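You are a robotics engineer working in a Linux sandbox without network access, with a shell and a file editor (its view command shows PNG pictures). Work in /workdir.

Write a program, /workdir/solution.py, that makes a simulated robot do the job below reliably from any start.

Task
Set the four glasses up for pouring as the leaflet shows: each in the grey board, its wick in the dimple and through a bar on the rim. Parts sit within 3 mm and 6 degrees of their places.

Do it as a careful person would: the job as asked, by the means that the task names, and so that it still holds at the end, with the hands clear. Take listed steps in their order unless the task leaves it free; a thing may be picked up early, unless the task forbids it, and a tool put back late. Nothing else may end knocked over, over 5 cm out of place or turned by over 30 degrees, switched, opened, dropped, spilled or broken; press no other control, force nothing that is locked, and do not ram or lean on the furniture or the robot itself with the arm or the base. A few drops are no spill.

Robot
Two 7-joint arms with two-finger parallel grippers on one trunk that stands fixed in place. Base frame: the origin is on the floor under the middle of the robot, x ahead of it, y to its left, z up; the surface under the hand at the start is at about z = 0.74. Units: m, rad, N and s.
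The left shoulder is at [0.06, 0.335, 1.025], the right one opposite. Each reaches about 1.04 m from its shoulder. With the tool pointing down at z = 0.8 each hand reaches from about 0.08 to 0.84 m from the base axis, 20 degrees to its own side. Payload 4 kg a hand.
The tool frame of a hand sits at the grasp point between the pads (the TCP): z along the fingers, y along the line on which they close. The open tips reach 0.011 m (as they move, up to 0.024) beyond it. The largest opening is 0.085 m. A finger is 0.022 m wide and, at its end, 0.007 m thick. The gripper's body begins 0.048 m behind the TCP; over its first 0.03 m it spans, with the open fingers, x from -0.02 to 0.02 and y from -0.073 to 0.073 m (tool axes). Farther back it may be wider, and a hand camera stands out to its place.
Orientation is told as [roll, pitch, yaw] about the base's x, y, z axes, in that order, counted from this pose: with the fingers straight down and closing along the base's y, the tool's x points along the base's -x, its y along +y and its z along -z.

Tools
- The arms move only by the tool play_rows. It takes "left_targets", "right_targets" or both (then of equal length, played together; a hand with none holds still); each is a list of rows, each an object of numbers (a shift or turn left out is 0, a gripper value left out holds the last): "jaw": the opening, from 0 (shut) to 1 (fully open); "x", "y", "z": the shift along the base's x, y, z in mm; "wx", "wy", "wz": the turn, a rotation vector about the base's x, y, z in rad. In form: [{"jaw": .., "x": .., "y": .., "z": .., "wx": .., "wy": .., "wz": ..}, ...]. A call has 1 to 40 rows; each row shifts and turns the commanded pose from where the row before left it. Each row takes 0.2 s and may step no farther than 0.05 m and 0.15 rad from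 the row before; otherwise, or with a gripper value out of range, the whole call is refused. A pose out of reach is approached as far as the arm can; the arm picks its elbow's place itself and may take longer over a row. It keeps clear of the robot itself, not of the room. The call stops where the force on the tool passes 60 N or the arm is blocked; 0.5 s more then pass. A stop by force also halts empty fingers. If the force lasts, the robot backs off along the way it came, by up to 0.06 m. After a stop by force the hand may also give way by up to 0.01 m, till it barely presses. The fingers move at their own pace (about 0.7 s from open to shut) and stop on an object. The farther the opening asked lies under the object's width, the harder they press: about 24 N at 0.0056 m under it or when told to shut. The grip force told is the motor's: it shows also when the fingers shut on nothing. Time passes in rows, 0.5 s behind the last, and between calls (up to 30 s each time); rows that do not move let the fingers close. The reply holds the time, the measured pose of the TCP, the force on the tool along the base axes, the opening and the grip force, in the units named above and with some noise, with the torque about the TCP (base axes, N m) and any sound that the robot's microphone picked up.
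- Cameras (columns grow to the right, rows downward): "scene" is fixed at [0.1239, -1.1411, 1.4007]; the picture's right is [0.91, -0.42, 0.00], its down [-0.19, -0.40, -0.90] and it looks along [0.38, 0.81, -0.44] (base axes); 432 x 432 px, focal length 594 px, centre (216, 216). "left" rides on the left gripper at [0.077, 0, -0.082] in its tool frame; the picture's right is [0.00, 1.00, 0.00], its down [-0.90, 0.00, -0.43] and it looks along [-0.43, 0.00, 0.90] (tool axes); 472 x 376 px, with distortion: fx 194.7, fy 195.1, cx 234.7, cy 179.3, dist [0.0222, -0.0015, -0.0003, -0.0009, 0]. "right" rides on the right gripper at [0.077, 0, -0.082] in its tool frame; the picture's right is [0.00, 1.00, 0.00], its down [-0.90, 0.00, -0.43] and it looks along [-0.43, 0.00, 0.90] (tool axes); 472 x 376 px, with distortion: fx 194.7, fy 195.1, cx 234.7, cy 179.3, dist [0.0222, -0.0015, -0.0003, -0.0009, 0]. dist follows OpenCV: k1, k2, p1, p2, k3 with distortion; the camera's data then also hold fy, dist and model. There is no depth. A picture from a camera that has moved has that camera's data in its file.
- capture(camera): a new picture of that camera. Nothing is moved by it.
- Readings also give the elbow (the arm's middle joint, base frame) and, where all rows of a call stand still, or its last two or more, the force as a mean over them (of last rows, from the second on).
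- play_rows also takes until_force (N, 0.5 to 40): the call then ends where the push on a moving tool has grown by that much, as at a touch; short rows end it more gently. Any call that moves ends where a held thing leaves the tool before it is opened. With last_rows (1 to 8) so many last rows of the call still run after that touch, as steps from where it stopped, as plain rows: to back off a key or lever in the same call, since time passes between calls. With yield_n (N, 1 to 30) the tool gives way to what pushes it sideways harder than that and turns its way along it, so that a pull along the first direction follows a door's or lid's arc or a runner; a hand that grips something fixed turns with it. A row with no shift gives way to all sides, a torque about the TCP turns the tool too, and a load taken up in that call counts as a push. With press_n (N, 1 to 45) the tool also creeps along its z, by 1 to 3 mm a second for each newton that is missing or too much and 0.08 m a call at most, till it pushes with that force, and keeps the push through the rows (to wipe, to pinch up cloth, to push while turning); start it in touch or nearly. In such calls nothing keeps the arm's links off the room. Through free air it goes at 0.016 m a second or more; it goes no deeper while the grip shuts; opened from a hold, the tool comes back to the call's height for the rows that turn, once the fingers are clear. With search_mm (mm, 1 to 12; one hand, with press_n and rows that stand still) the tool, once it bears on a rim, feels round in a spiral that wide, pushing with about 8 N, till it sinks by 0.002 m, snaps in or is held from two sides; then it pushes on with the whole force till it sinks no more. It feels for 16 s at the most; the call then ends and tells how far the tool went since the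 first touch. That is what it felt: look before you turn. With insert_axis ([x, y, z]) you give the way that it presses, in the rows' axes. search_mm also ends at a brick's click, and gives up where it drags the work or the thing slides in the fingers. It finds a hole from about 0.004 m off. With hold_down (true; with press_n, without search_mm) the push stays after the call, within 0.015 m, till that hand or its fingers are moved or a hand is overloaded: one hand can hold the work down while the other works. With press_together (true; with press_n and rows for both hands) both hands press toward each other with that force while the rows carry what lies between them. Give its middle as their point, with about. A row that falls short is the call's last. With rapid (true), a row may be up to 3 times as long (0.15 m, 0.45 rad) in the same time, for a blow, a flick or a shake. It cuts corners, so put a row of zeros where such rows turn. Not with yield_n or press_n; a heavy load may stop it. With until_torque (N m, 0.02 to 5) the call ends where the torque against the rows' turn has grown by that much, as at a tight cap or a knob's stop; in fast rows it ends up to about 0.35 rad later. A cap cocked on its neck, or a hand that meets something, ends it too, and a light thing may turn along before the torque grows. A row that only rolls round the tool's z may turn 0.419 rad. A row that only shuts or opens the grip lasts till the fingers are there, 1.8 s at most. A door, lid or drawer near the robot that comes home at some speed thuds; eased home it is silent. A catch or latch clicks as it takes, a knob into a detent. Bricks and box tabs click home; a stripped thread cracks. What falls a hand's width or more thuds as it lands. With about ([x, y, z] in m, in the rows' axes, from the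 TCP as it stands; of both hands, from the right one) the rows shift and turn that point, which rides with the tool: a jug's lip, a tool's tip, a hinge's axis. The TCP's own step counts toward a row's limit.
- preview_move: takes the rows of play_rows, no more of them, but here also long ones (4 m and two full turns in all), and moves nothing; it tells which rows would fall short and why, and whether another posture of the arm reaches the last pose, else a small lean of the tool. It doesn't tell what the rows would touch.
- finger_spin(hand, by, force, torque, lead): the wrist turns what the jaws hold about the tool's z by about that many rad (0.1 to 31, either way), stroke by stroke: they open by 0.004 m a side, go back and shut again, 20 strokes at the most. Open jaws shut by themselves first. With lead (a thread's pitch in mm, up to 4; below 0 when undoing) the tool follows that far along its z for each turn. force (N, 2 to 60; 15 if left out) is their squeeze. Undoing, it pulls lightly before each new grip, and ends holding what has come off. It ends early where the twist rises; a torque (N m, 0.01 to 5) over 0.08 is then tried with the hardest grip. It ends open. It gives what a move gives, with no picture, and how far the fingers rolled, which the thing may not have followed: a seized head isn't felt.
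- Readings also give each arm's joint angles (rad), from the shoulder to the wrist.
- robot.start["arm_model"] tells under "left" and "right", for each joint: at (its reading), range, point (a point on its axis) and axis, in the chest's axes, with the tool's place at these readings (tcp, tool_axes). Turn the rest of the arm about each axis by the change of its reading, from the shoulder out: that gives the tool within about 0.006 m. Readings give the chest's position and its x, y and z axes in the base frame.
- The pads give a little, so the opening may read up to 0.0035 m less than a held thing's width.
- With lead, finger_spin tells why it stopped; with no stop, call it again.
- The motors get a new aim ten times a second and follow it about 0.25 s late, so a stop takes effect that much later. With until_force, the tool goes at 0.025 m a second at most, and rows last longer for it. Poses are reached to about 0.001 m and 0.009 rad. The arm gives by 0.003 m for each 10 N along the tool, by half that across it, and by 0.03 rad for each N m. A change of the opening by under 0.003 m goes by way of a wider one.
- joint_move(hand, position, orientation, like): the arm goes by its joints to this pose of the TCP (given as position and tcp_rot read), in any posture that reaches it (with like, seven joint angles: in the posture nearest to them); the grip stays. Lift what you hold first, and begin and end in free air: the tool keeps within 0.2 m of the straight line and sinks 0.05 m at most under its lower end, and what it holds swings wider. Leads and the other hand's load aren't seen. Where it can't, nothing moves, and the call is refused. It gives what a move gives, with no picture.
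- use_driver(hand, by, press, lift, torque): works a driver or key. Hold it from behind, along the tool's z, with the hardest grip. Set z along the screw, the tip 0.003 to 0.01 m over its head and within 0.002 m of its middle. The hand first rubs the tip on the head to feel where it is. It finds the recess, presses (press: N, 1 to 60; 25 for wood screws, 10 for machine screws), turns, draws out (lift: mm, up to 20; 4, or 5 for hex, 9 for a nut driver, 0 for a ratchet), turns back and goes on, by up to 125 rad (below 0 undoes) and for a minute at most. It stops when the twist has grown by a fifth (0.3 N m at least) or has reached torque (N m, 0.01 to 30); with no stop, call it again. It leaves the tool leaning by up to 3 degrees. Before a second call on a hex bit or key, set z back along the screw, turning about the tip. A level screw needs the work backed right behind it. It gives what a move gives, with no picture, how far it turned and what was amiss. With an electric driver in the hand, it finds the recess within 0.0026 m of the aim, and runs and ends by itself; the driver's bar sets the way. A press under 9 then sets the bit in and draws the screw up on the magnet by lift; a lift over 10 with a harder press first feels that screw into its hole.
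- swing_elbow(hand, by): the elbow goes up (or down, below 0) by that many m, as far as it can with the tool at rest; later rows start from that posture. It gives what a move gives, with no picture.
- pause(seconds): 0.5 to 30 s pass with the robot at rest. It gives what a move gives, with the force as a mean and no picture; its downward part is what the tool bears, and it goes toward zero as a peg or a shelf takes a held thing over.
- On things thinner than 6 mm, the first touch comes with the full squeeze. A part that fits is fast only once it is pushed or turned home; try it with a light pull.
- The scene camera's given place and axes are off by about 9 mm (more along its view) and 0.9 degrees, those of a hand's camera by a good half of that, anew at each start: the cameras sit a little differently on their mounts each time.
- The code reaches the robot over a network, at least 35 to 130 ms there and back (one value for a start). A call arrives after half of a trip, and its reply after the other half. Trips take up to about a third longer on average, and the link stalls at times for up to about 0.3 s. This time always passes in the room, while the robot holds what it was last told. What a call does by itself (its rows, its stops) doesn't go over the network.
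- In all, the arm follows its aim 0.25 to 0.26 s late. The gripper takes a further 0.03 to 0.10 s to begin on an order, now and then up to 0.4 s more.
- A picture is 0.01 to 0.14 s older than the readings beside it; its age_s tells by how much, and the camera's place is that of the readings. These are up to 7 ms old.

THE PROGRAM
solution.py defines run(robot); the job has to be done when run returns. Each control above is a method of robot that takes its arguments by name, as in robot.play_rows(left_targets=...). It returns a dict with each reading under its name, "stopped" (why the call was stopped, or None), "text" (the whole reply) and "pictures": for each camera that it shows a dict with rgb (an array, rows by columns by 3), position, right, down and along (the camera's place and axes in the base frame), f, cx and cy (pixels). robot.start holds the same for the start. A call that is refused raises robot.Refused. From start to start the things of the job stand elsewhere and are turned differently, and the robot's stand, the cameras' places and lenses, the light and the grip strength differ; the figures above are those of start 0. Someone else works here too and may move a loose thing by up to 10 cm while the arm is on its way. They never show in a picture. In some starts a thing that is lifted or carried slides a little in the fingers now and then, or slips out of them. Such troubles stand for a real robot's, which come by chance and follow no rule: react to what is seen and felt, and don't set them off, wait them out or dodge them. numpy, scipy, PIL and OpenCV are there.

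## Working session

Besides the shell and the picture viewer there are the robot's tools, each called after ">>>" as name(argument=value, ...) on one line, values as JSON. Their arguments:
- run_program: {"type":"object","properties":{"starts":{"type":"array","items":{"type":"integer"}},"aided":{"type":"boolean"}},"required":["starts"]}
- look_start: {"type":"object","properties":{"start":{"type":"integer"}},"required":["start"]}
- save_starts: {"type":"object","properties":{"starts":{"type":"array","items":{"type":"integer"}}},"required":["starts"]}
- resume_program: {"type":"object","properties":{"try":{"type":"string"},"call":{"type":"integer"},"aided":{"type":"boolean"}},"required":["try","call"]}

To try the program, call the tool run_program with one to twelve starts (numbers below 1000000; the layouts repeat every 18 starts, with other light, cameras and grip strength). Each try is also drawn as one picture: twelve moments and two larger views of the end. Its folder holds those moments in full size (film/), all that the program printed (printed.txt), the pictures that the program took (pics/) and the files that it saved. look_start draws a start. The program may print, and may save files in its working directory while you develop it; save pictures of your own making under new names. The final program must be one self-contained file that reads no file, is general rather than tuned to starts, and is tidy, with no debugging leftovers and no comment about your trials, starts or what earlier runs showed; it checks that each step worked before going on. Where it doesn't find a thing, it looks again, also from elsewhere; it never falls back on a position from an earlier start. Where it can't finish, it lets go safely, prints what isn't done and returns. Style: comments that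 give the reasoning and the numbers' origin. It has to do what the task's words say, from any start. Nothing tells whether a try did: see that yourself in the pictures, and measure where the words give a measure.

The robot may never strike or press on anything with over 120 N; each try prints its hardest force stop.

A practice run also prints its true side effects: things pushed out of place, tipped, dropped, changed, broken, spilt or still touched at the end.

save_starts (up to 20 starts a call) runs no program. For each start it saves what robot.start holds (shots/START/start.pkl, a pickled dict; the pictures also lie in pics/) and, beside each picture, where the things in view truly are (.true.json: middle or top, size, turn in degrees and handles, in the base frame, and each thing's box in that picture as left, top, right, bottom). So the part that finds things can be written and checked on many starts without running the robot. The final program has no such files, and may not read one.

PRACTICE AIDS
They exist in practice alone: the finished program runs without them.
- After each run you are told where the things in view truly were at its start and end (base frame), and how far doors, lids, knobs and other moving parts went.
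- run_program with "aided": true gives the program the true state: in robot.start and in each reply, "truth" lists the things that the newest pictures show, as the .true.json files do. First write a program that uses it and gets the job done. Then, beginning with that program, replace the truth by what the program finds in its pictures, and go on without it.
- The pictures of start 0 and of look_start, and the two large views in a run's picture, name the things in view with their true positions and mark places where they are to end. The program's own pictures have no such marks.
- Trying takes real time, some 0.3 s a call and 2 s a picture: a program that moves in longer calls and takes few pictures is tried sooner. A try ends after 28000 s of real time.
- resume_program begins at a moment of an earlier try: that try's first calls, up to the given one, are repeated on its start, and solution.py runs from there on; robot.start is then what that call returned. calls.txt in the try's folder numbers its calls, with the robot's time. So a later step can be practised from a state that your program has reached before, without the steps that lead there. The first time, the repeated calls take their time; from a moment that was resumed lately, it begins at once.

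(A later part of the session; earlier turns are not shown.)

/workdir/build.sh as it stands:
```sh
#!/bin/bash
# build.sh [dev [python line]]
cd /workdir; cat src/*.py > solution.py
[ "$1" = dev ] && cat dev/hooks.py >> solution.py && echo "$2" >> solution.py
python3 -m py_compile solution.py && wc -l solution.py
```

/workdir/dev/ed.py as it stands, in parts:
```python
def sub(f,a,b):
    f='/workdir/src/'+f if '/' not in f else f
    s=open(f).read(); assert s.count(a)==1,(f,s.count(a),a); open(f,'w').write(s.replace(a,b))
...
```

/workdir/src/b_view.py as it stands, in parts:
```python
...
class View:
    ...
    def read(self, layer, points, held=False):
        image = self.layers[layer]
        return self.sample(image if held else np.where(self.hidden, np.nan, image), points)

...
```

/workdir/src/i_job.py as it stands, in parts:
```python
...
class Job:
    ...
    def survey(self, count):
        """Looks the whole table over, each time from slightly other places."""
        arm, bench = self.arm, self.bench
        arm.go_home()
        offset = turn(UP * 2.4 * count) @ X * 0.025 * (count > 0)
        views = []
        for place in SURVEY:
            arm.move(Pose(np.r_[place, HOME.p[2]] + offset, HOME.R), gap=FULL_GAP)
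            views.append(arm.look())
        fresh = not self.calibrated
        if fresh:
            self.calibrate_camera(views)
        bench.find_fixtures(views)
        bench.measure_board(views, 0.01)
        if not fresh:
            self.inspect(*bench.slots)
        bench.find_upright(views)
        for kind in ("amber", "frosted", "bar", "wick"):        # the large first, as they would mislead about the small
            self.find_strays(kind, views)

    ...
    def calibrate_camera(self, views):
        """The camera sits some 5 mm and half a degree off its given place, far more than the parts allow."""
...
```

```bash
cd /workdir; cat dev/hooks.py dev/ed.py dev/lg.sh dev/data.py dev/tstray.py; ls dev runs
```

```text
# ---- development hooks ----
import pickle as _pk, time as _t
np.set_printoptions(precision=1, suppress=True, linewidth=200)
_S = dict(n=0, truth=[], tag='x', log=None, last={})
_KIND = {'amber glass': 'amber', 'frosted glass': 'frosted', 'tabbed wick': 'wick', 'wick bar': 'bar', 'pouring board': 'board', 'wick rest': 'rest', 'leaflet': 'leaflet'}
def _log(*a):
    if _S['log'] is None: _S['log'] = open('log.txt', 'w')
    print(*a, file=_S['log'], flush=True)
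def _held(o):
    j = _S.get('job'); j = j and j.hand
    if not (j and j.held and o.get('truth')): return ''
    mid = (Pose(o['right_position'], Rotation.from_euler('xyz', o['right_tcp_rot']).as_matrix() @ np.diag([-1., 1, -1])) @ j.in_hand)(UP * j.held.size[2] / 2)
    ts = [t for t in o['truth'] if _KIND.get(t['name']) == j.held.kind]
    if not ts: return ''
    t = min(ts, key=lambda t: norm(t['centre'] - mid))
    return f"HELD {j.held.kind} {(t['centre'] - mid) * 1e3} tilt {t['tilt']}"
_init = Job.__init__
def _init2(self, robot): _init(self, robot); _S['job'] = self
Job.__init__ = _init2
class _Robot:
    def __init__(s, r): s.r = r; s.start = r.start; s.Refused = r.Refused; s.o = r.start; s.calls = 0
    def __getattr__(s, name):
        def call(**k):
            import sys
            o = getattr(s.r, name)(**k); s.calls += 1
            if name == 'capture':
                fr = sys._getframe(1); arm = fr.f_locals.get('self'); fr = fr.f_back
                while fr.f_code.co_name in ('look_from', '<listcomp>', 'look', '<genexpr>'): fr = fr.f_back
                _S['n'] += 1; _S['truth'] = o.get('truth', [])
                d = {**s.o, **o, 'mount': np.r_[arm.mount.p, Rotation.from_matrix(arm.mount.R).as_rotvec()]}; d.pop('arm_model', None)
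                _pk.dump(d, open(f"p{_S['n']:03d}_{fr.f_code.co_name}.pkl", 'wb'))
                _log(f" pic {_S['n']} {fr.f_code.co_name} call {s.calls}")
            else:
                s.o = o
                if name != 'pause':
                    n = len(k.get('right_targets', []))
                    R = Rotation.from_euler('xyz', o['right_tcp_rot']).as_matrix() @ np.diag([-1., 1, -1])
                    _log(f"   #{s.calls} {name[:5]} n={n} t={o['time']} {np.array(o['right_position'])*1e3} {angles(R)/DEG} gap={o['right_finger_gap']*1e3:.1f} F={o['right_contact_force']} J={np.array(o['right_joint angles'])}", (o['stopped'] or '')[:60], 'cmd', np.sum([[r.get(a, 0) for a in 'xyz'] for r in k.get('right_targets', [{}])], 0), _held(o))
            return o
        return call
_fit = fit
def fit(views, kind, guess, spans, **k):
    import sys
    pose, q = _fit(views, kind, guess, spans, **k)
    if _S.get('quiet'): return pose, q
    fr = sys._getframe(1)
    while fr.f_code.co_name[0] == '<': fr = fr.f_back
    ts = [t for t in _S['truth'] if _KIND.get(t['name']) == kind]; e = ''
    if ts:
        mid = pose(UP * SIZES[kind][2] / 2); t = min(ts, key=lambda t: norm(t['centre'] - mid))
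        e = f"err {(mid - t['centre'])*1e3} ttilt {t['tilt']}" + (f" dyaw {wrap(pose.yaw/DEG-t['yaw'],180):.1f}" if kind in ('bar', 'board') else '')
    _log(f"N {fr.f_code.co_name} {kind} {pose.p*1e3} tilt {pose.tilt/DEG:.0f} d={norm(pose.p-guess.p)*1e3:.1f} q={q:.2f}", e)
    return pose, q
def _wrap(cls, name, text):
    f = getattr(cls, name)
    def g(s, *a, **k):
        r = f(s, *a, **k); _log('N', name, text(s, r, *a)); return r
    setattr(cls, name, g)
_wrap(Hand, 'touch_down', lambda s, r, *a: f'{s.held.kind} {r*1e3:.1f}')
_wrap(Arm, 'rub', lambda s, r, *a: f'{a} {s.tool.p*1e3}')
_pick = Hand.pick
def _pick2(s, thing, grasp):
    _log('N plan', thing.kind, thing.pose.p * 1e3, angles((thing.pose @ grasp.tool).R) / DEG, grasp.width); return _pick(s, thing, grasp)
Hand.pick = _pick2
_print = print
def print(*a, **k):
    _print(*a, **k)
    if 'file' not in k: _log('N PRINT', *a)
_run = run
def run(robot):
    t = _t.process_time()
    try: _run(_Robot(robot))
    finally: _log('cpu', _t.process_time() - t)
_fs = fit_stray
def fit_stray(views, kind, guesses):
    _S['quiet'] = True
    try: pose, q = _fs(views, kind, guesses)
    finally: _S['quiet'] = False
    if pose is not None:
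        t = Thing(kind, settle(kind, pose)); ts = [u for u in _S['truth'] if _KIND.get(u['name']) == kind]; e = ''
        if ts:
            u = min(ts, key=lambda u: norm(u['centre'] - t.middle)); e = f"err {(t.middle - u['centre'])*1e3} ttilt {u['tilt']}"
        _log(f"N stray {kind} {t.middle*1e3} tilt {pose.tilt/DEG:.0f}->{t.pose.tilt/DEG:.0f} z {np.round(pose.R[:,2]*10)} q={q:.2f}", e)
    else: _log('N stray', kind, 'no guesses')
    return pose, q
_wrap(Bench, 'hunches', lambda s, r, *a: f"{a[1]} {len(r)} {Thing(a[1], r[0]).middle*1e3 if r else ''}")
_put = Hand.put_on_table
def _put2(s, goal):
    _log('N put', s.held.kind, goal.p * 1e3, f'tilt {goal.tilt/DEG:.0f}', angles((goal @ s.in_hand.inverse()).R) / DEG); return _put(s, goal)
Hand.put_on_table = _put2
# deliberate drops, to practise the recovery
DROPS = {}
_carry = Hand.carry
def _carry2(s, pose):
    k = 'glass' if s.held.kind in ORDER else s.held.kind
    n = _S.setdefault('carries', {}); n[k] = n.get(k, 0) + 1
    if n[k] in DROPS.get(k, ()) and s.arm.robot.start['time'] == 0:
        rng = np.random.default_rng(int(s.arm.robot.start['pictures']['right']['rgb'].sum()) + n[k])
        share = min(1, rng.uniform(0.1, 1.25)); goal = between(s.arm.tool, pose @ s.in_hand.inverse(), share)
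        if share == 1 and k != 'glass': goal = goal.shifted([0.014 + rng.normal(0, .006), rng.choice([-.04, .04]) + rng.normal(0, .008), 0])
        a = angles(goal.R)
        if k == 'glass': a[1] -= 62 * DEG; goal = Pose(goal.p, attitude(*a))
        if k == 'bar': a[2] += rng.choice([0, 1]) * 25 * DEG; goal = Pose(goal.p, attitude(*a))
        if k == 'wick': a[1] += rng.uniform(-20, 20) * DEG; goal = Pose(goal.p, attitude(*a))
        s.travel(goal); _log('N DROP', s.held.kind, share, s.foot * 1e3)
        r = s.arm.robot; r.play_rows(right_targets=[dict(jaw=min(1, s.arm.gap / FULL_GAP + .25))]); s.arm.rest(); s.arm.shift(UP * .06); s.arm.grip(0)
        _log('N DROPPED at call', r.calls); s.check_hold()
    return _carry(s, pose)
Hand.carry = _carry2
def sub(f,a,b):
    f='/workdir/src/'+f if '/' not in f else f
    s=open(f).read(); assert s.count(a)==1,(f,s.count(a),a); open(f,'w').write(s.replace(a,b))
def between(f,a,b,new):
    f='/workdir/src/'+f if '/' not in f else f
    s=open(f).read(); i=s.index(a); j=s.index(b,i) if b else len(s); open(f,'w').write(s[:i]+new+s[j:])
#!/bin/bash
# lg.sh run pattern before after [nth]
n=$(grep -n "$2" /workdir/runs/$1/log.txt | cut -d: -f1 | sed -n "${5:-1}p")
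sed -n "$((n-$3>0?n-$3:1)),$((n+$4))p" /workdir/runs/$1/log.txt | grep -v " pic " | sed -E 's/J=\[[^]]*\]//; s/play_ n=//; s/stopped.*changed/STOP/; s/ +/ /g' | cut -c1-190
import sys,glob,pickle,os
import numpy as np
G=globals()
for f in sorted(glob.glob('/workdir/src/[a-d]_*.py')): exec(compile(open(f).read(),f,'exec'),G)
np.set_printoptions(precision=2,suppress=True,linewidth=220)
MOUNTS={'007_start0':[5.19,-5.2,-2.95,15.26,3.21,5.43],'007_start11':[0.13,2.2,-5.4,-4.56,-7.45,0.1],'007_start13':[-0.7,2.41,-0.68,-3.85,10.99,4.59],'007_start15':[1.28,2.53,2.21,7.56,9.05,3.42],'007_start16':[2.74,-1.83,8.89,-6.95,4.68,-8.94],'007_start6':[4.27,4.,10.95,7.35,4.35,4.12],'006_start1':[-1.07,-4.57,-6.13,-7.19,-4.68,3.84]}
TC={}
def raw(fn):
    d=pickle.load(open(fn,'rb')); run=fn.split('/')[-2]; m=np.array(d.get('mount') if 'mount' in d else np.array(MOUNTS[run])*1e-3); side=list(d['pictures'])[0]
    tool=Pose(d[side+'_position'],Rotation.from_euler('xyz',d[side+'_tcp_rot']).as_matrix()@np.diag([-1.,1,-1]))
    v=View(d['pictures'][side],tool,d[side+'_finger_gap'],Pose(m[:3],turn(m[3:]))); v.truth=d.get('truth',[]); v.name=run+'/'+os.path.basename(fn)[:-4]; v.d=d; return v
def load(fn):
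    run=os.path.dirname(fn); v=raw(fn)
    if run not in TC:
        TC[run]=table_colour([raw(f) for f in sorted(glob.glob(run+'/p*_survey.pkl'))[:6]])
    v.classify(TC[run]); return v
def files(run,*tags): return sorted(sum([glob.glob(f'/workdir/runs/{run}/p*_{t}.pkl') for t in tags],[]))
def sheet(ims,cols,out='v/a.png',sc=1):
    ims=[np.clip(np.nan_to_num(i,nan=90),0,255).astype(np.uint8) for i in ims]; ims=[cv2.cvtColor(i,cv2.COLOR_GRAY2BGR) if i.ndim==2 else i for i in ims]
    H=max(i.shape[0] for i in ims)+2;W=max(i.shape[1] for i in ims)+2
    ims=[cv2.copyMakeBorder(i,0,H-i.shape[0],0,W-i.shape[1],0) for i in ims]
    while len(ims)%cols: ims.append(np.zeros_like(ims[0]))
    im=np.vstack([np.hstack(ims[i:i+cols]) for i in range(0,len(ims),cols)]); cv2.imwrite('/workdir/'+out,cv2.resize(im,None,fx=sc,fy=sc,interpolation=cv2.INTER_CUBIC if sc>1 else cv2.INTER_AREA))
def paint(v):
    l=v.layers; return sum(l[k][...,None]*np.array(c) for k,c in dict(table=(40,70,40),board=(255,60,0),wood=(0,230,230),amber=(0,0,255),frosted=(255,200,255)).items())

KIND={'amber glass':'amber','frosted glass':'frosted','tabbed wick':'wick','wick bar':'bar','pouring board':'board','wick rest':'rest','leaflet':'leaflet'}
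def tpose(t): return Pose([*t['centre'][:2],t['foot_top_z'][0]],turn(UP*t['yaw']*DEG))
def closest(v,kinds,to=None):
    to=v.tool([0,0,.03]) if to is None else to
    c=[t for t in v.truth if KIND.get(t['name']) in kinds]
    return min(c,key=lambda t:norm((t['centre']-to)*[1,1,.3])) if c else None
def draw(v,items=(),crop=(140,130,330,330),sc=3,mask=True,gain=1):
    x0,y0,x1,y1=crop; im=cv2.resize(np.clip(v.rgb[y0:y1,x0:x1,::-1]*gain,0,255),None,fx=sc,fy=sc,interpolation=cv2.INTER_CUBIC).clip(0,255).astype(np.uint8).copy()
    if mask:
        m=cv2.resize(v.hidden[y0:y1,x0:x1].astype(np.uint8),None,fx=sc,fy=sc,interpolation=cv2.INTER_NEAREST)
        cv2.drawContours(im,cv2.findContours(m,cv2.RETR_LIST,cv2.CHAIN_APPROX_NONE)[0],-1,(255,128,0),1)
    for P,col in items:
        for u in (v.pixels(np.asarray(P)).reshape(-1,2)-[x0,y0]+.5)*sc-.5: cv2.circle(im,tuple(int(round(a)) for a in u),1,col,-1)
    cv2.putText(im,v.name[4:],(3,12),0,.45,(0,255,0),1); return im
exec(open('dev/data.py').read())
for f in ('e_arm','f_bench','g_plan'): exec(compile(open(f'src/{f}.py').read(),f,'exec'),G)
import time
def bench_for(run,k):
    fs=files(run,'survey'); vs=[load(f) for f in fs[6*k:6*k+6]]
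    b=Bench(); b.find_fixtures(vs); b.measure_board(vs,.01)
    n=int(fs[6*k+5].split('/p')[-1][:3]); ins=[load(f) for f in files(run,'inspect') if n<int(f.split('/p')[-1][:3])<=n+8]
    for s,i in zip(b.slots,range(0,len(ins),2)): b.read_slot(s,ins[i:i+2])
    b.find_upright(vs); return b,vs,ins
if __name__=='__main__':
  for run,k in (('015_start12',1),('014_start10',2),('014_start12',27)):
    b,vs,ins=bench_for(run,k); print(run,{k:b.missing(k) for k in COUNTS})
    for kind in COUNTS:
        t0=time.time(); h=b.hunches(vs,kind,[]); s=''
        if h:
            m=Thing(kind,h[0]).middle; vs[0].truth=sum([v.truth for v in vs],[]); t=closest(vs[0],(kind,),m); s=f"{m*1e3} tilt {h[0].tilt/DEG:.0f} err {(m-t['centre'])*1e3} ttilt {t['tilt']}"
        print('  ',kind,len(h),s,f'{time.time()-t0:.1f}s')
dev:
aid1.py
aid2.py
cam0.py
core1.py
data.py
ed.py
held.py
hooks.py
lg.sh
lib0.py
lib1.py
play.py
sheet.py
stat1.py
t1.py
t2.py
t3.py
tbar.py
tcal.py
tcal2.py
tcmd.py
tfit.py
tslot.py
tstem.py
tstray.py
tsurv.py
vis1.py

runs:
002_start13
003_start4
004_start4
005_start1
006_start1
007_start0
007_start11
007_start13
007_start15
007_start16
007_start6
008_start2
008_start6
009_start10
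009_start12
009_start14
009_start17
009_start24
009_start3
009_start5
009_start7
009_start8
009_start9
010_start8
011_start8
012_start12
013_start6
014_start10
014_start12
014_start6
014_start8
015_start10
015_start12
015_start6
015_start8
```

```bash
cd /workdir; ./build.sh dev; ls runs/015_start12 | head -30; tail -40 runs/015_start12/calls.txt | head -5; grep -n "PRINT" runs/015_start12/log.txt | head
```

```text
1419 solution.py
calls.txt
film
film.png
log.txt
p001_survey.pkl
p002_survey.pkl
p003_survey.pkl
p004_survey.pkl
p005_survey.pkl
p006_survey.pkl
p007_calibrate_camera.pkl
p008_calibrate_camera.pkl
p009_calibrate_camera.pkl
p010_calibrate_camera.pkl
p011_calibrate_camera.pkl
p012_calibrate_camera.pkl
p013_refind.pkl
p014_refind.pkl
p015_look_at_load.pkl
p016_look_at_load.pkl
p017_inspect.pkl
p018_inspect.pkl
p019_refind.pkl
p020_refind.pkl
p021_look_at_load.pkl
p022_look_at_load.pkl
p023_inspect.pkl
p024_inspect.pkl
p025_refind.pkl
p026_refind.pkl
485 769.5 s play_rows
486 770.6 s pause
487 770.6 s capture
488 773.7 s play_rows
489 774.7 s pause
280:N PRINT Setback: stopped in row 9 (right hand): the held thing left the tool; the commanded pose is now the measured one
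336:N PRINT Setback: no wick shows within reach
395:N PRINT Setback: no wick shows within reach
454:N PRINT Setback: no wick shows within reach
509:N PRINT Setback: no wick shows within reach
572:N PRINT Setback: the wick is not where it was
638:N PRINT Setback: the bar is not where it was
641:N PRINT Not done: socket 1 from the left lacks its bar; socket 2 from the left lacks its bar; socket 3 from the left lacks its bar; socket 4 from the left lacks its wick, bar
```

View /workdir/start0/pics/000_scene.png

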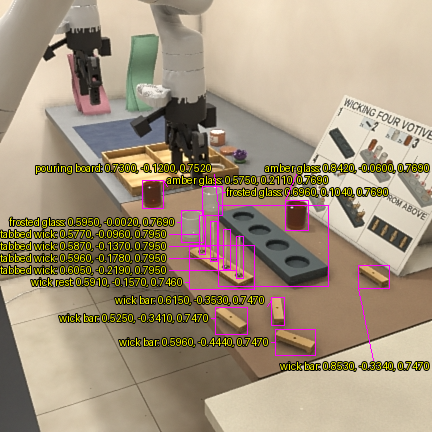

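```bash
cd /workdir; python3 - <<'E'
exec(open('dev/ed.py').read())
sub('i_job.py','''        fresh = not self.calibrated
        if fresh:
            self.calibrate_camera(views)''','''        if not self.calibrated:
            self.calibrate_camera(views)''')
sub('i_job.py','''        if not fresh:
            self.inspect''','''        if count:
            self.inspect''')
s=open('dev/hooks.py').read()
s+='''_survey = Job.survey
def _survey2(s, count): return _survey(s, count + (s.arm.robot.start['time'] > 0))
Job.survey = _survey2
'''
open('dev/hooks.py','w').write(s)
E
./build.sh dev; sed -n 275,284p runs/015_start12/log.txt | cut -c1-200
```

```text
1421 solution.py
N refind wick [ 569.2 -229.3  748. ] tilt 0 d=0.2 q=0.62 err [ 0.2 -0.3  0.5] ttilt 0
   #244 play_ n=3 t=381.8 [ 562.4 -229.4  838.7] [-0.3 15.1  0.1] gap=30.1 F=[0.6, -0.2, 0.2] J=[ 0.1  0.6 -0.1  1.9  0.3  0.5 -0.5]  cmd [-0.6 -0.5 -2.8] 
   #245 play_ n=1 t=383.0 [ 562.3 -229.8  838.7] [-0.4 14.7  0.5] gap=2.6 F=[-0.6, 0.3, -0.8] J=[ 0.1  0.6 -0.1  1.9  0.3  0.5 -0.5]  cmd [0 0 0] 
   #246 play_ n=4 t=384.3 [ 562.8 -230.7  863.8] [-0.4 14.7  0.5] gap=2.6 F=[0.3, -0.4, 0.4] J=[ 0.1  0.5 -0.2  1.8  0.3  0.5 -0.5]  cmd [ 0.  0. 25.] HELD wick [-0.9  0.4 -0.6] tilt 0
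   #247 play_ n=9 t=386.6 [ 631.4 -207.9  912.2] [ 0.1 14.8 -0.3] gap=0.0 F=[-0.9, 0.7, 0.2] J=[ 0.1  0.6 -0.2  1.5  0.3  0.8 -0.4] stopped in row 9 (right hand): the held thing left the tool; cmd [96
N PRINT Setback: stopped in row 9 (right hand): the held thing left the tool; the commanded pose is now the measured one
   #248 play_ n=9 t=389.7 [ 459.  -249.9 1030.1] [-0.2 25.2  0.1] gap=0.0 F=[0.7, 0.4, 0.2] J=[ 0.  -0.  -0.2  2.   0.2  0.7 -0.4]  cmd [-171.4  -42.1  117.8] 
   #249 play_ n=6 t=391.4 [ 442.  -433.1 1029.7] [-0.1 24.8  0.4] gap=85.1 F=[-0.2, -0.5, -0.2] J=[-0.2 -0.   0.2  2.  -0.2  0.7  0.5]  cmd [ -17.4 -183.2   -0.1] 
 pic 54 survey call 251
   #252 play_ n=8 t=395.5 [ 440.9 -174.9 1030.3] [ 0.2 25.1 -0.1] gap=85.1 F=[0.0, -0.4, -0.5] J=[ 0.1  0.  -0.4  2.   0.4  0.8 -0.8]  cmd [ -1.2 259.7   0.5] 
```

>>> resume_program(try="runs/015_start12", call=247, aided=true)

```text
start 12: the program ran to its end; ended at 1033 s after 393 calls; force stops 0; side effects: none; picture: runs/016_start12/film.png
truly, at the start (base frame, m): amber glass middle [0.514, 0.096, 0.769], turned -79.0 degrees; tabbed wick middle [0.571, -0.103, 0.795], turned -91.0 degrees; wick bar middle [0.528, -0.405, 0.747], turned 50.0 degrees; frosted glass middle [0.526, 0.017, 0.769], turned 141.0 degrees; tabbed wick middle [0.57, -0.145, 0.795], turned -91.0 degrees; wick bar middle [0.616, -0.392, 0.747], turned 134.0 degrees; frosted glass middle [0.681, 0.197, 0.769], turned -111.0 degrees; tabbed wick middle [0.569, -0.187, 0.795], turned -91.0 degrees; wick bar middle [0.778, -0.183, 0.747], turned 116.0 degrees; amber glass middle [0.713, 0.107, 0.769], turned -61.0 degrees; tabbed wick middle [0.569, -0.229, 0.795], turned -91.0 degrees; wick bar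 middle [0.778, -0.311, 0.747], turned -101.0 degrees; wick rest middle [0.57, -0.166, 0.746], turned -91.0 degrees; pouring board middle [0.68, -0.12, 0.752], turned -90.0 degrees
truly, at the end (base frame, m): amber glass middle [0.68, -0.241, 0.781], turned -34.0 degrees; tabbed wick middle [0.68, -0.001, 0.803], turned -47.0 degrees; wick bar middle [0.679, -0.16, 0.811], turned 0.0 degrees; frosted glass middle [0.679, -0.081, 0.781], turned -129.0 degrees; tabbed wick middle [0.68, -0.081, 0.803], turned -47.0 degrees; wick bar middle [0.679, -0.081, 0.811], turned -180.0 degrees; frosted glass middle [0.68, -0.161, 0.781], turned -82.0 degrees; tabbed wick middle [0.679, -0.161, 0.803], turned -45.0 degrees; wick bar middle [0.68, -0.24, 0.811], turned 0.0 degrees; amber glass middle [0.68, 0.0, 0.781], turned -76.0 degrees; tabbed wick middle [0.68, -0.241, 0.803], turned -172.0 degrees; wick bar middle [0.679, -0.001, 0.811], turned 180.0 degrees; wick rest middle [0.57, -0.166, 0.746], turned -91.0 degrees; pouring board middle [0.68, -0.12, 0.752], turned -90.0 degrees; gift tray middle [0.652, 0.425, 0.755], turned -90.0 degrees
Setback: the wick is not where it was
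All four glasses are set up.
```

```bash
cd /workdir; grep -n "^N" runs/016_start12/log.txt | grep -v "find_upright\|read_slot" | head -40 | cut -c1-170
```

```text
15:N find_fixtures rest [ 572.4 -167.3  740. ] tilt 0 d=0.8 q=0.45 err [ 2.4 -1.3  0.5] ttilt 0
28:N find_fixtures rest [ 570.3 -166.5  740. ] tilt 0 d=0.5 q=0.63 err [ 0.3 -0.5  0.5] ttilt 0
29:N measure_board board [ 681.3 -120.4  740. ] tilt 0 d=1.4 q=0.53 err [ 1.3 -0.4  0.5] ttilt 0 dyaw -0.0
70:N hunches wick 24 [ 586.6 -223.4  801. ]
79:N hunches wick 24 [ 586.6 -223.4  804.7]
80:N stray wick [ 584.9 -223.2  804.7] tilt 178->178 z [ -0.   0. -10.] q=0.52 err [-0.1  0.8  4.7] ttilt 0
81:N plan wick [ 586.7 -224.1  852.2] [-25.1  57.6   0. ] 0.003
84:N refind wick [ 593.7 -228.   852.2] tilt 178 d=8.1 q=0.59 err [ 6.9 -3.2  4.7] ttilt 0
86:N refind wick [ 593.9 -228.   852.2] tilt 178 d=0.2 q=0.56 err [ 7.1 -3.3  4.7] ttilt 0
90:N refind wick [ 591.1 -225.8  852.2] tilt 178 d=3.6 q=0.60 err [ 4.2 -1.2  4.7] ttilt 0
94:N put wick [ 563.5 -288.   747.5] tilt 90 [  0. -30.   0.]
99:N plan wick [ 563.4 -288.   748. ] [ 0.  48.6  0. ] 0.003
102:N refind wick [ 562.1 -288.3  748. ] tilt 94 d=1.3 q=0.79 err [ 2.7 -0.3  1. ] ttilt 94
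106:N refind wick [ 561.8 -288.2  748. ] tilt 94 d=0.3 q=0.79 err [ 2.4 -0.5  1. ] ttilt 94
113:N put wick [ 540. -312.  740.] tilt 0 [-15. -45.   0.]
118:N plan wick [ 540. -312.  740.] [ 0. 15.  0.] 0.003
122:N refind wick [ 548.2 -320.5  740. ] tilt 0 d=11.8 q=0.11 err [-41.8   9.5  43.5] ttilt 94
123:N PRINT Setback: the wick is not where it was
138:N find_fixtures rest [ 570.5 -166.4  740. ] tilt 0 d=0.6 q=0.66 err [ 0.5 -0.4  0.5] ttilt 0
139:N measure_board board [ 681.2 -120.4  740. ] tilt 0 d=2.0 q=0.53 
184:N hunches wick 24 [ 589.7 -329.9  746. ]
193:N hunches wick 24 [ 592.7 -330.7  744.5]
194:N stray wick [ 590.3 -330.2  745. ] tilt 94->94 z [-9.  3. -1.] q=0.79 err [ 0.3 -0.2  1. ] ttilt 94
195:N plan wick [ 635.2 -345.4  748. ] [-18.7  48.6   0. ] 0.003
198:N refind wick [ 634.8 -345.6  748. ] tilt 94 d=0.5 q=0.79 err [-0.  -0.1  1. ] ttilt 94
202:N refind wick [ 635.3 -345.9  748. ] tilt 94 d=0.6 q=0.78 err [ 0.5 -0.6  1. ] ttilt 94
210:N put wick [ 636. -336.  740.] tilt 0 [-75. -45.   0.]
215:N plan wick [ 636. -336.  740.] [ 0. 15.  0.] 0.003
218:N refind wick [ 635.7 -334.8  740. ] tilt 0 d=1.2 q=0.55 err [0.7 0.2 0.5] ttilt 0
222:N refind wick [ 635.7 -334.6  740. ] tilt 0 d=0.2 q=0.52 err [0.7 0.4 0.5] ttilt 0
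228:N look_at_load wick [ 664.8 -201.6  845.5] tilt 0 d=0.7 q=0.36 err [-0.3 -0.5  0. ] ttilt 0
229:N measure_glass amber [ 680.6 -241.   752. ] tilt 0 d=0.5 q=0.72 err [0.6 0.  0. ] ttilt 0
233:N touch_down wick -0.3
243:N plan bar [ 777.8 -311.3  740. ] [80.1 15.   0. ] 0.018
246:N refind bar [ 778.8 -311.   740. ] tilt 0 d=1.0 q=0.68 err [0.8 0.  0.5] ttilt 0 dyaw 0.4
250:N refind bar [ 778.6 -310.3  740. ] tilt 0 d=0.7 q=0.61 err [0.6 0.7 0.5] ttilt 0 dyaw 0.3
258:N look_at_load bar [665.8 -41.9 876.6] tilt 0 d=0.5 q=0.44 err [ 0.8  0.1 -0.9] ttilt 1 dyaw 0.6
259:N measure_glass amber [680.4  -0.5 752. ] tilt 0 d=1.0 q=0.76 err [ 1.4 -0.5  0. ] ttilt 0
269:N touch_down bar -0.1
281:N plan bar [ 616.8 -392.4  740. ] [-45.2  15.    0. ] 0.018
```

```bash
cd /workdir; ./build.sh dev "DROPS = dict(glass=(1, 4), wick=(1, 3, 5), bar=(1, 3)); ROUNDS = 14"
```

```text
1421 solution.py
```

>>> run_program(starts=[0,1,2,3], aided=true)

```text
start 0: the program ran to its end; ended at 2027 s after 1232 calls; force stops 0; side effects: none; picture: runs/017_start0/film.png
truly, at the start (base frame, m): amber glass middle [0.575, 0.211, 0.769], turned -14.0 degrees; tabbed wick middle [0.577, -0.096, 0.795], turned -77.0 degrees; wick bar middle [0.615, -0.353, 0.747], turned -116.0 degrees; frosted glass middle [0.595, -0.002, 0.769], turned 153.0 degrees; tabbed wick middle [0.587, -0.137, 0.795], turned -77.0 degrees; wick bar middle [0.525, -0.341, 0.747], turned 103.0 degrees; frosted glass middle [0.696, 0.104, 0.769], turned -132.0 degrees; tabbed wick middle [0.596, -0.178, 0.795], turned -77.0 degrees; wick bar middle [0.596, -0.444, 0.747], turned 122.0 degrees; amber glass middle [0.842, -0.06, 0.769], turned 80.0 degrees; tabbed wick middle [0.605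, -0.219, 0.795], turned -77.0 degrees; wick bar middle [0.853, -0.334, 0.747], turned 94.0 degrees; wick rest middle [0.591, -0.157, 0.746], turned -77.0 degrees; pouring board middle [0.73, -0.12, 0.752], turned -90.0 degrees
truly, at the end (base frame, m): amber glass middle [0.73, -0.001, 0.781], turned -15.0 degrees; tabbed wick middle [0.73, -0.081, 0.803], turned -71.0 degrees; wick bar middle [0.73, -0.001, 0.811], turned -180.0 degrees; frosted glass middle [0.73, -0.08, 0.781], turned -162.0 degrees; tabbed wick middle [0.73, -0.001, 0.803], turned -167.0 degrees; wick bar middle [0.729, -0.162, 0.811], turned 180.0 degrees; frosted glass middle [0.729, -0.16, 0.781], turned -76.0 degrees; tabbed wick middle [0.73, -0.241, 0.803], turned -71.0 degrees; wick bar middle [0.731, -0.241, 0.811], turned 180.0 degrees; amber glass middle [0.73, -0.24, 0.781], turned 128.0 degrees; tabbed wick middle [0.729, -0.161, 0.803], turned -78.0 degrees; wick bar middle [0.729, -0.08, 0.811], turned 180.0 degrees; wick rest middle [0.592, -0.158, 0.746], turned -77.0 degrees; pouring board middle [0.73, -0.12, 0.752], turned -90.0 degrees
Setback: the arm fell short of its goal
Setback: the amber glass is not where it was
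Setback: the arm fell short of its goal
Setback: the wick is not held as it should be
Setback: the wick is not held as it should be
Setback: the wick is being moved
Setback: the wick is not held as it should be
Setback: the wick is not where it was
Setback: the wick is not where it was
Setback: the wick is not where it was
Setback: the bar is not held as it should be
Setback: the arm fell short of its goal
All four glasses are set up.

start 1: the program ran to its end; ended at 1946 s after 1122 calls; force stops 0; side effects: none; picture: runs/017_start1/film.png
truly, at the start (base frame, m): amber glass middle [0.532, -0.015, 0.769], turned -136.0 degrees; tabbed wick middle [0.505, -0.181, 0.795], turned -83.0 degrees; wick bar middle [0.499, -0.38, 0.747], turned -163.0 degrees; frosted glass middle [0.487, 0.091, 0.769], turned -91.0 degrees; tabbed wick middle [0.51, -0.223, 0.795], turned -83.0 degrees; wick bar middle [0.542, -0.47, 0.747], turned 53.0 degrees; frosted glass middle [0.502, -0.105, 0.769], turned 3.0 degrees; tabbed wick middle [0.515, -0.265, 0.795], turned -83.0 degrees; wick bar middle [0.446, -0.3, 0.747], turned 90.0 degrees; amber glass middle [0.624, 0.004, 0.769], turned 149.0 degrees; tabbed wick middle [0.52, -0.307, 0.795], turned -83.0 degrees; wick bar middle [0.44, -0.484, 0.747], turned 40.0 degrees; wick rest middle [0.512, -0.244, 0.746], turned -83.0 degrees; gift tray middle [0.602, 0.325, 0.755], turned -90.0 degrees; pouring board middle [0.63, -0.22, 0.752], turned -90.0 degrees; purple wax rose middle [0.82, 0.28, 0.759], turned -90.0 degrees
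truly, at the end (base frame, m): amber glass middle [0.631, -0.34, 0.781], turned -91.0 degrees; tabbed wick middle [0.63, -0.1, 0.803], turned 52.0 degrees; wick bar middle [0.499, -0.38, 0.747], turned -163.0 degrees; frosted glass middle [0.63, -0.261, 0.781], turned -67.0 degrees; tabbed wick middle [0.63, -0.261, 0.803], turned -70.0 degrees; wick bar middle [0.542, -0.47, 0.747], turned 53.0 degrees; frosted glass middle [0.631, -0.18, 0.781], turned 46.0 degrees; tabbed wick middle [0.673, -0.236, 0.767], turned -102.0 degrees; wick bar middle [0.446, -0.3, 0.747], turned 90.0 degrees; amber glass middle [0.63, -0.099, 0.781], turned 108.0 degrees; tabbed wick middle [0.631, -0.18, 0.803], turned -142.0 degrees; wick bar middle [0.44, -0.484, 0.747], turned 40.0 degrees; wick rest middle [0.512, -0.244, 0.746], turned -83.0 degrees; pouring board middle [0.63, -0.22, 0.752], turned -90.0 degrees; gift tray middle [0.602, 0.325, 0.755], turned -90.0 degrees
Setback: the arm fell short of its goal
Setback: the frosted glass is not where it was
Setback: the arm fell short of its goal
Setback: the wick is not held as it should be
Setback: the wick is not held as it should be
Setback: the wick is being moved
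Setback: the wick is being moved
Setback: the wick is not where it was
Setback: the wick is not held as it should be
Setback: the wick is not held as it should be
Setback: the wick met something on its way down
Setback: no wick shows within reach
Setback: no wick shows within reach
Setback: no wick shows within reach
Not done: socket 1 from the left lacks its bar; socket 2 from the left lacks its bar; socket 3 from the left lacks its bar; socket 4 from the left lacks its wick, bar

start 2: the program ran to its end; ended at 2156 s after 1237 calls; force stops 0; side effects: none; picture: runs/017_start2/film.png
truly, at the start (base frame, m): amber glass middle [0.728, -0.107, 0.769], turned -159.0 degrees; tabbed wick middle [0.457, -0.123, 0.795], turned -70.0 degrees; wick bar middle [0.629, -0.546, 0.747], turned -143.0 degrees; frosted glass middle [0.624, 0.078, 0.769], turned -116.0 degrees; tabbed wick middle [0.472, -0.162, 0.795], turned -70.0 degrees; wick bar middle [0.72, -0.487, 0.747], turned -131.0 degrees; frosted glass middle [0.467, -0.027, 0.769], turned 116.0 degrees; tabbed wick middle [0.486, -0.201, 0.795], turned -70.0 degrees; wick bar middle [0.53, -0.336, 0.747], turned -110.0 degrees; amber glass middle [0.526, 0.067, 0.769], turned -76.0 degrees; tabbed wick middle [0.501, -0.241, 0.795], turned -70.0 degrees; wick bar middle [0.601, -0.47, 0.747], turned 159.0 degrees; wick rest middle [0.479, -0.182, 0.746], turned -70.0 degrees; pouring board middle [0.63, -0.22, 0.752], turned -90.0 degrees; gift tray middle [0.602, 0.325, 0.755], turned -90.0 degrees; purple wax rose middle [0.82, 0.28, 0.759], turned -90.0 degrees
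truly, at the end (base frame, m): amber glass middle [0.63, -0.1, 0.781], turned 112.0 degrees; tabbed wick middle [0.651, -0.159, 0.769], turned -122.0 degrees; wick bar middle [0.629, -0.546, 0.747], turned -143.0 degrees; frosted glass middle [0.63, -0.26, 0.781], turned -81.0 degrees; tabbed wick middle [0.629, -0.1, 0.803], turned -40.0 degrees; wick bar middle [0.72, -0.487, 0.747], turned -131.0 degrees; frosted glass middle [0.629, -0.18, 0.781], turned 164.0 degrees; tabbed wick middle [0.611, -0.183, 0.803], turned -59.0 degrees; wick bar middle [0.53, -0.336, 0.747], turned -110.0 degrees; amber glass middle [0.63, -0.34, 0.781], turned -31.0 degrees; tabbed wick middle [0.54, -0.168, 0.787], turned -70.0 degrees; wick bar middle [0.601, -0.47, 0.747], turned 159.0 degrees; wick rest middle [0.479, -0.181, 0.746], turned -70.0 degrees; pouring board middle [0.63, -0.22, 0.752], turned -90.0 degrees; gift tray middle [0.602, 0.325, 0.755], turned -90.0 degrees
Setback: the arm fell short of its goal
Setback: the amber glass is not where it was
Setback: the arm fell short of its goal
Setback: the wick is not held as it should be
Setback: the wick is not held as it should be
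Setback: the wick met something on its way down
Setback: the wick is not held as it should be
Setback: the arm fell short of its goal
Setback: the arm fell short of its goal
Setback: the arm fell short of its goal
Setback: the arm fell short of its goal
Setback: the wick met something on its way down
Setback: the wick met something on its way down
Setback: the arm fell short of its goal
Setback: the wick met something on its way down
Not done: socket 1 from the left lacks its bar; socket 2 from the left lacks its wick, bar; socket 3 from the left lacks its wick, bar; socket 4 from the left lacks its wick, bar

start 3: the program ran to its end; ended at 1653 s after 968 calls; force stops 0; side effects: gift tray was pushed out of place; picture: runs/017_start3/film.png
truly, at the start (base frame, m): amber glass middle [0.756, 0.033, 0.769], turned -109.0 degrees; tabbed wick middle [0.591, -0.262, 0.795], turned -90.0 degrees; wick bar middle [0.516, -0.298, 0.747], turned 8.0 degrees; frosted glass middle [0.486, -0.062, 0.769], turned 63.0 degrees; tabbed wick middle [0.591, -0.304, 0.795], turned -90.0 degrees; wick bar middle [0.569, -0.5, 0.747], turned -96.0 degrees; frosted glass middle [0.573, -0.055, 0.769], turned 146.0 degrees; tabbed wick middle [0.59, -0.346, 0.795], turned -90.0 degrees; wick bar middle [0.699, -0.464, 0.747], turned 67.0 degrees; amber glass middle [0.505, 0.028, 0.769], turned -117.0 degrees; tabbed wick middle [0.59, -0.388, 0.795], turned -90.0 degrees; wick bar middle [0.72, -0.553, 0.747], turned 14.0 degrees; wick rest middle [0.59, -0.325, 0.746], turned -90.0 degrees; pouring board middle [0.68, -0.22, 0.752], turned -90.0 degrees; gift tray middle [0.652, 0.325, 0.755], turned -90.0 degrees
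truly, at the end (base frame, m): amber glass middle [0.818, 0.289, 0.765], turned -88.0 degrees; tabbed wick middle [0.674, -0.151, 0.769], turned -112.0 degrees; wick bar middle [0.516, -0.298, 0.747], turned 8.0 degrees; frosted glass middle [0.679, -0.263, 0.781], turned 171.0 degrees; tabbed wick middle [0.59, -0.304, 0.795], turned -90.0 degrees; wick bar middle [0.569, -0.5, 0.747], turned -96.0 degrees; frosted glass middle [0.685, -0.186, 0.785], turned -125.0 degrees; tabbed wick middle [0.59, -0.346, 0.795], turned -90.0 degrees; wick bar middle [0.699, -0.464, 0.747], turned 67.0 degrees; amber glass middle [0.68, -0.343, 0.781], turned -77.0 degrees; tabbed wick middle [0.59, -0.388, 0.795], turned -90.0 degrees; wick bar middle [0.72, -0.553, 0.747], turned 14.0 degrees; wick rest middle [0.59, -0.325, 0.746], turned -90.0 degrees; gift tray middle [0.654, -0.083, 0.798], turned 11.0 degrees; pouring board middle [0.678, -0.223, 0.752], turned -90.0 degrees
Setback: the arm fell short of its goal
Setback: the arm fell short of its goal
Setback: the glass does not enter its socket
Setback: the wick is not held as it should be
Setback: the wick is not where it was
Setback: the wick is not held as it should be
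Setback: the board is not where it was
Setback: the arm fell short of its goal
Setback: the wick is being moved
Setback: the wick is being moved
Setback: stopped in row 26 (right hand): the held thing left the tool; the commanded pose is now the measured one
Setback: the board does not show
Setback: the board does not show
Setback: the board does not show
Not done: socket 1 from the left lacks its glass, wick, bar; socket 2 from the left lacks its glass, wick, bar; socket 3 from the left lacks its glass, wick, bar; socket 4 from the left lacks its glass, wick, bar
```

```bash
cd /workdir; for s in 3; do grep -n "^N" runs/017_start$s/log.txt | grep "stray\|hunch\|DROP\|PRINT\|put\|plan" | cut -c1-150; done
```

```text
48:N plan amber [755.1  31.6 740. ] [15. 15.  0.] 0.05
63:N PRINT Setback: the arm fell short of its goal
64:N put amber [684.   24.  743.7] tilt 8 [-1.9  6.6  0.1]
127:N plan amber [685.5  24.6 740. ] [ 0. 15.  0.] 0.05
161:N plan frosted [572.5 -54.7 740. ] [ 0. 15.  0.] 0.05
195:N plan frosted [485.8 -61.6 740. ] [15. 15.  0.] 0.05
213:N PRINT Setback: the arm fell short of its goal
214:N put frosted [ 564.  -168.   757.1] tilt 43 [  7.2 -28.4  -0.8]
282:N plan frosted [ 549.9 -167.4  740. ] [ 0. 15.  0.] 0.05
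314:N plan amber [506.   27.3 740. ] [ 0. 15.  0.] 0.05
338:N PRINT Setback: the glass does not enter its socket
339:N put amber [ 780.  -408.   740.1] tilt 0 [ 0.1 15.1 -0.2]
403:N plan amber [ 778.9 -408.8  740. ] [ 0. 15.  0.] 0.05
437:N plan wick [ 590.7 -262.   748. ] [-45.  15.   0.] 0.003
451:N DROP wick 1 [699.7 -99.2 844.1]
455:N DROPPED at call 380
456:N PRINT Setback: the wick is not held as it should be
515:N hunches wick 24 [630.7 157.2 744.8]
525:N hunches wick 24 [605.8 175.2 764.1]
526:N stray wick [622.9 177.6 768.4] tilt 89->94 z [-10.   0.   0.] q=0.67 err [-40.1 279.6 -33.6] ttilt 24
527:N plan wick [670.3 177.6 771.4] [-0.1 63.6  0. ] 0.003
541:N put wick [ 588. -192.  740.] tilt 0 [ -0. -30.   0.]
546:N plan wick [ 588. -192.  740.] [ 0. 15.  0.] 0.003
550:N PRINT Setback: the wick is not where it was
605:N hunches amber 0 
606:N hunches frosted 0 
607:N hunches bar 24 [588.4 -84.6 796.7]
616:N hunches bar 24 [539.3 -20.8 766.5]
617:N stray bar [555.  -13.8 774.4] tilt 130->130 z [ 2.  7. -6.] q=0.12 err [ 39.  284.2  27.4] ttilt 0
618:N hunches bar 24 [527.7 -79.6 780.3]
627:N hunches bar 24 [562.  -56.3 787.2]
628:N stray bar [564.  -52.5 785.6] tilt 62->62 z [-2.  9.  5.] q=0.17 err [ 48.  245.5  38.6] ttilt 0
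629:N hunches bar 24 [ 708.  -115.1  815.5]
638:N hunches bar 24 [ 716.2 -107.2  779.7]
639:N stray bar [ 714.3 -115.9  805.1] tilt 68->68 z [2. 9. 4.] q=0.20 err [198.3 182.1  58.1] ttilt 0
640:N hunches wick 24 [768.1  65.4 784.2]
649:N hunches wick 24 [767.1  73.8 783. ]
650:N stray wick [767.5  73.  782.9] tilt 71->71 z [ 1. -9.  3.] q=0.76 err [103.5 227.    3.9] ttilt 78
651:N plan wick [761.  117.5 767.4] [-71.  -23.3  28.2] 0.003
662:N PRINT Setback: the wick is not held as it should be
663:N put wick [804.  120.  747.1] tilt 71 [-71.7 -24.   27.7]
683:N PRINT Setback: the board is not where it was
734:N hunches amber 0 
735:N hunches frosted 24 [ 430.7 -174.7  805.9]
738:N PRINT Setback: the arm fell short of its goal
797:N hunches amber 0 
798:N hunches wick 24 [656.2 114.  772.2]
808:N hunches wick 24 [662.  115.3 768. ]
809:N stray wick [624.8 114.1 768.6] tilt 90->94 z [-10.  -0.  -0.] q=0.77 err [-34.2 259.1  -6.4] ttilt 81
810:N plan wick [672.2 115.4 771.5] [ 1.5 48.6  0. ] 0.003
818:N PRINT Setback: the wick is being moved
869:N hunches amber 0 
870:N hunches wick 24 [671.9 113.3 776.7]
880:N hunches wick 24 [682.7 116.2 768. ]
881:N stray wick [647.9 115.  768.5] tilt 90->94 z [10.  0.  0.] q=0.75 err [-11.1 260.   -6.5] ttilt 81
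882:N plan wick [600.5 113.7 771.5] [ 1.6 11.4  0. ] 0.003
890:N PRINT Setback: the wick is being moved
944:N hunches amber 0 
945:N hunches frosted 24 [458. -87. 825.]
954:N hunches frosted 0 
955:N stray frosted no guesses
956:N hunches frosted 18 [ 458.  -182.1  824.1]
965:N hunches frosted 0 
966:N stray frosted no guesses
967:N hunches frosted 14 [460.1  81.4 820.8]
976:N hunches frosted 0 
977:N stray frosted no guesses
978:N hunches bar 24 [ 584.3 -100.7  766.9]
987:N hunches bar 24 [551.3 -43.9 776.4]
988:N stray bar [570.  -31.8 806.2] tilt 149->149 z [ 3.  4. -9.] q=0.13 err [ 54.  266.2  59.2] ttilt 0
989:N hunches bar 24 [527.3 -99.5 770.3]
998:N hunches bar 24 [538.5 -81.2 796.6]
999:N stray bar [541.5 -82.4 801.5] tilt 42->42 z [0. 7. 7.] q=0.14 err [ 25.5 215.6  54.5] ttilt 0
1000:N hunches bar 24 [527.1 -63.  768.9]
1009:N hunches bar 24 [563.7 -26.1 776. ]
1010:N stray bar [556.  -27.3 786.3] tilt 66->66 z [-1.  9.  4.] q=0.17 err [ 40.  270.7  39.3] ttilt 0
1011:N hunches wick 24 [645.8 112.1 773.9]
1020:N hunches wick 24 [652.1 115.  768. ]
1021:N stray wick [620.1 114.3 768.2] tilt 90->94 z [10.  0.  0.] q=0.76 err [-38.9 259.3  -6.8] ttilt 81
1022:N plan wick [572.8 113.  771.1] [ 1.5 11.4  0. ] 0.003
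1035:N put wick [ 557.1 -215.7  747.5] tilt 90 [150.  15.   0.]
1037:N PRINT Setback: stopped in row 26 (right hand): the held thing left the tool; the commanded pose is now the measured one
1051:N PRINT Setback: the board does not show
1066:N PRINT Setback: the board does not show
1080:N PRINT Setback: the board does not show
1082:N PRINT Not done: socket 1 from the left lacks its glass, wick, bar; socket 2 from the left lacks its glass, wick, bar; socket 3 from the left la
```

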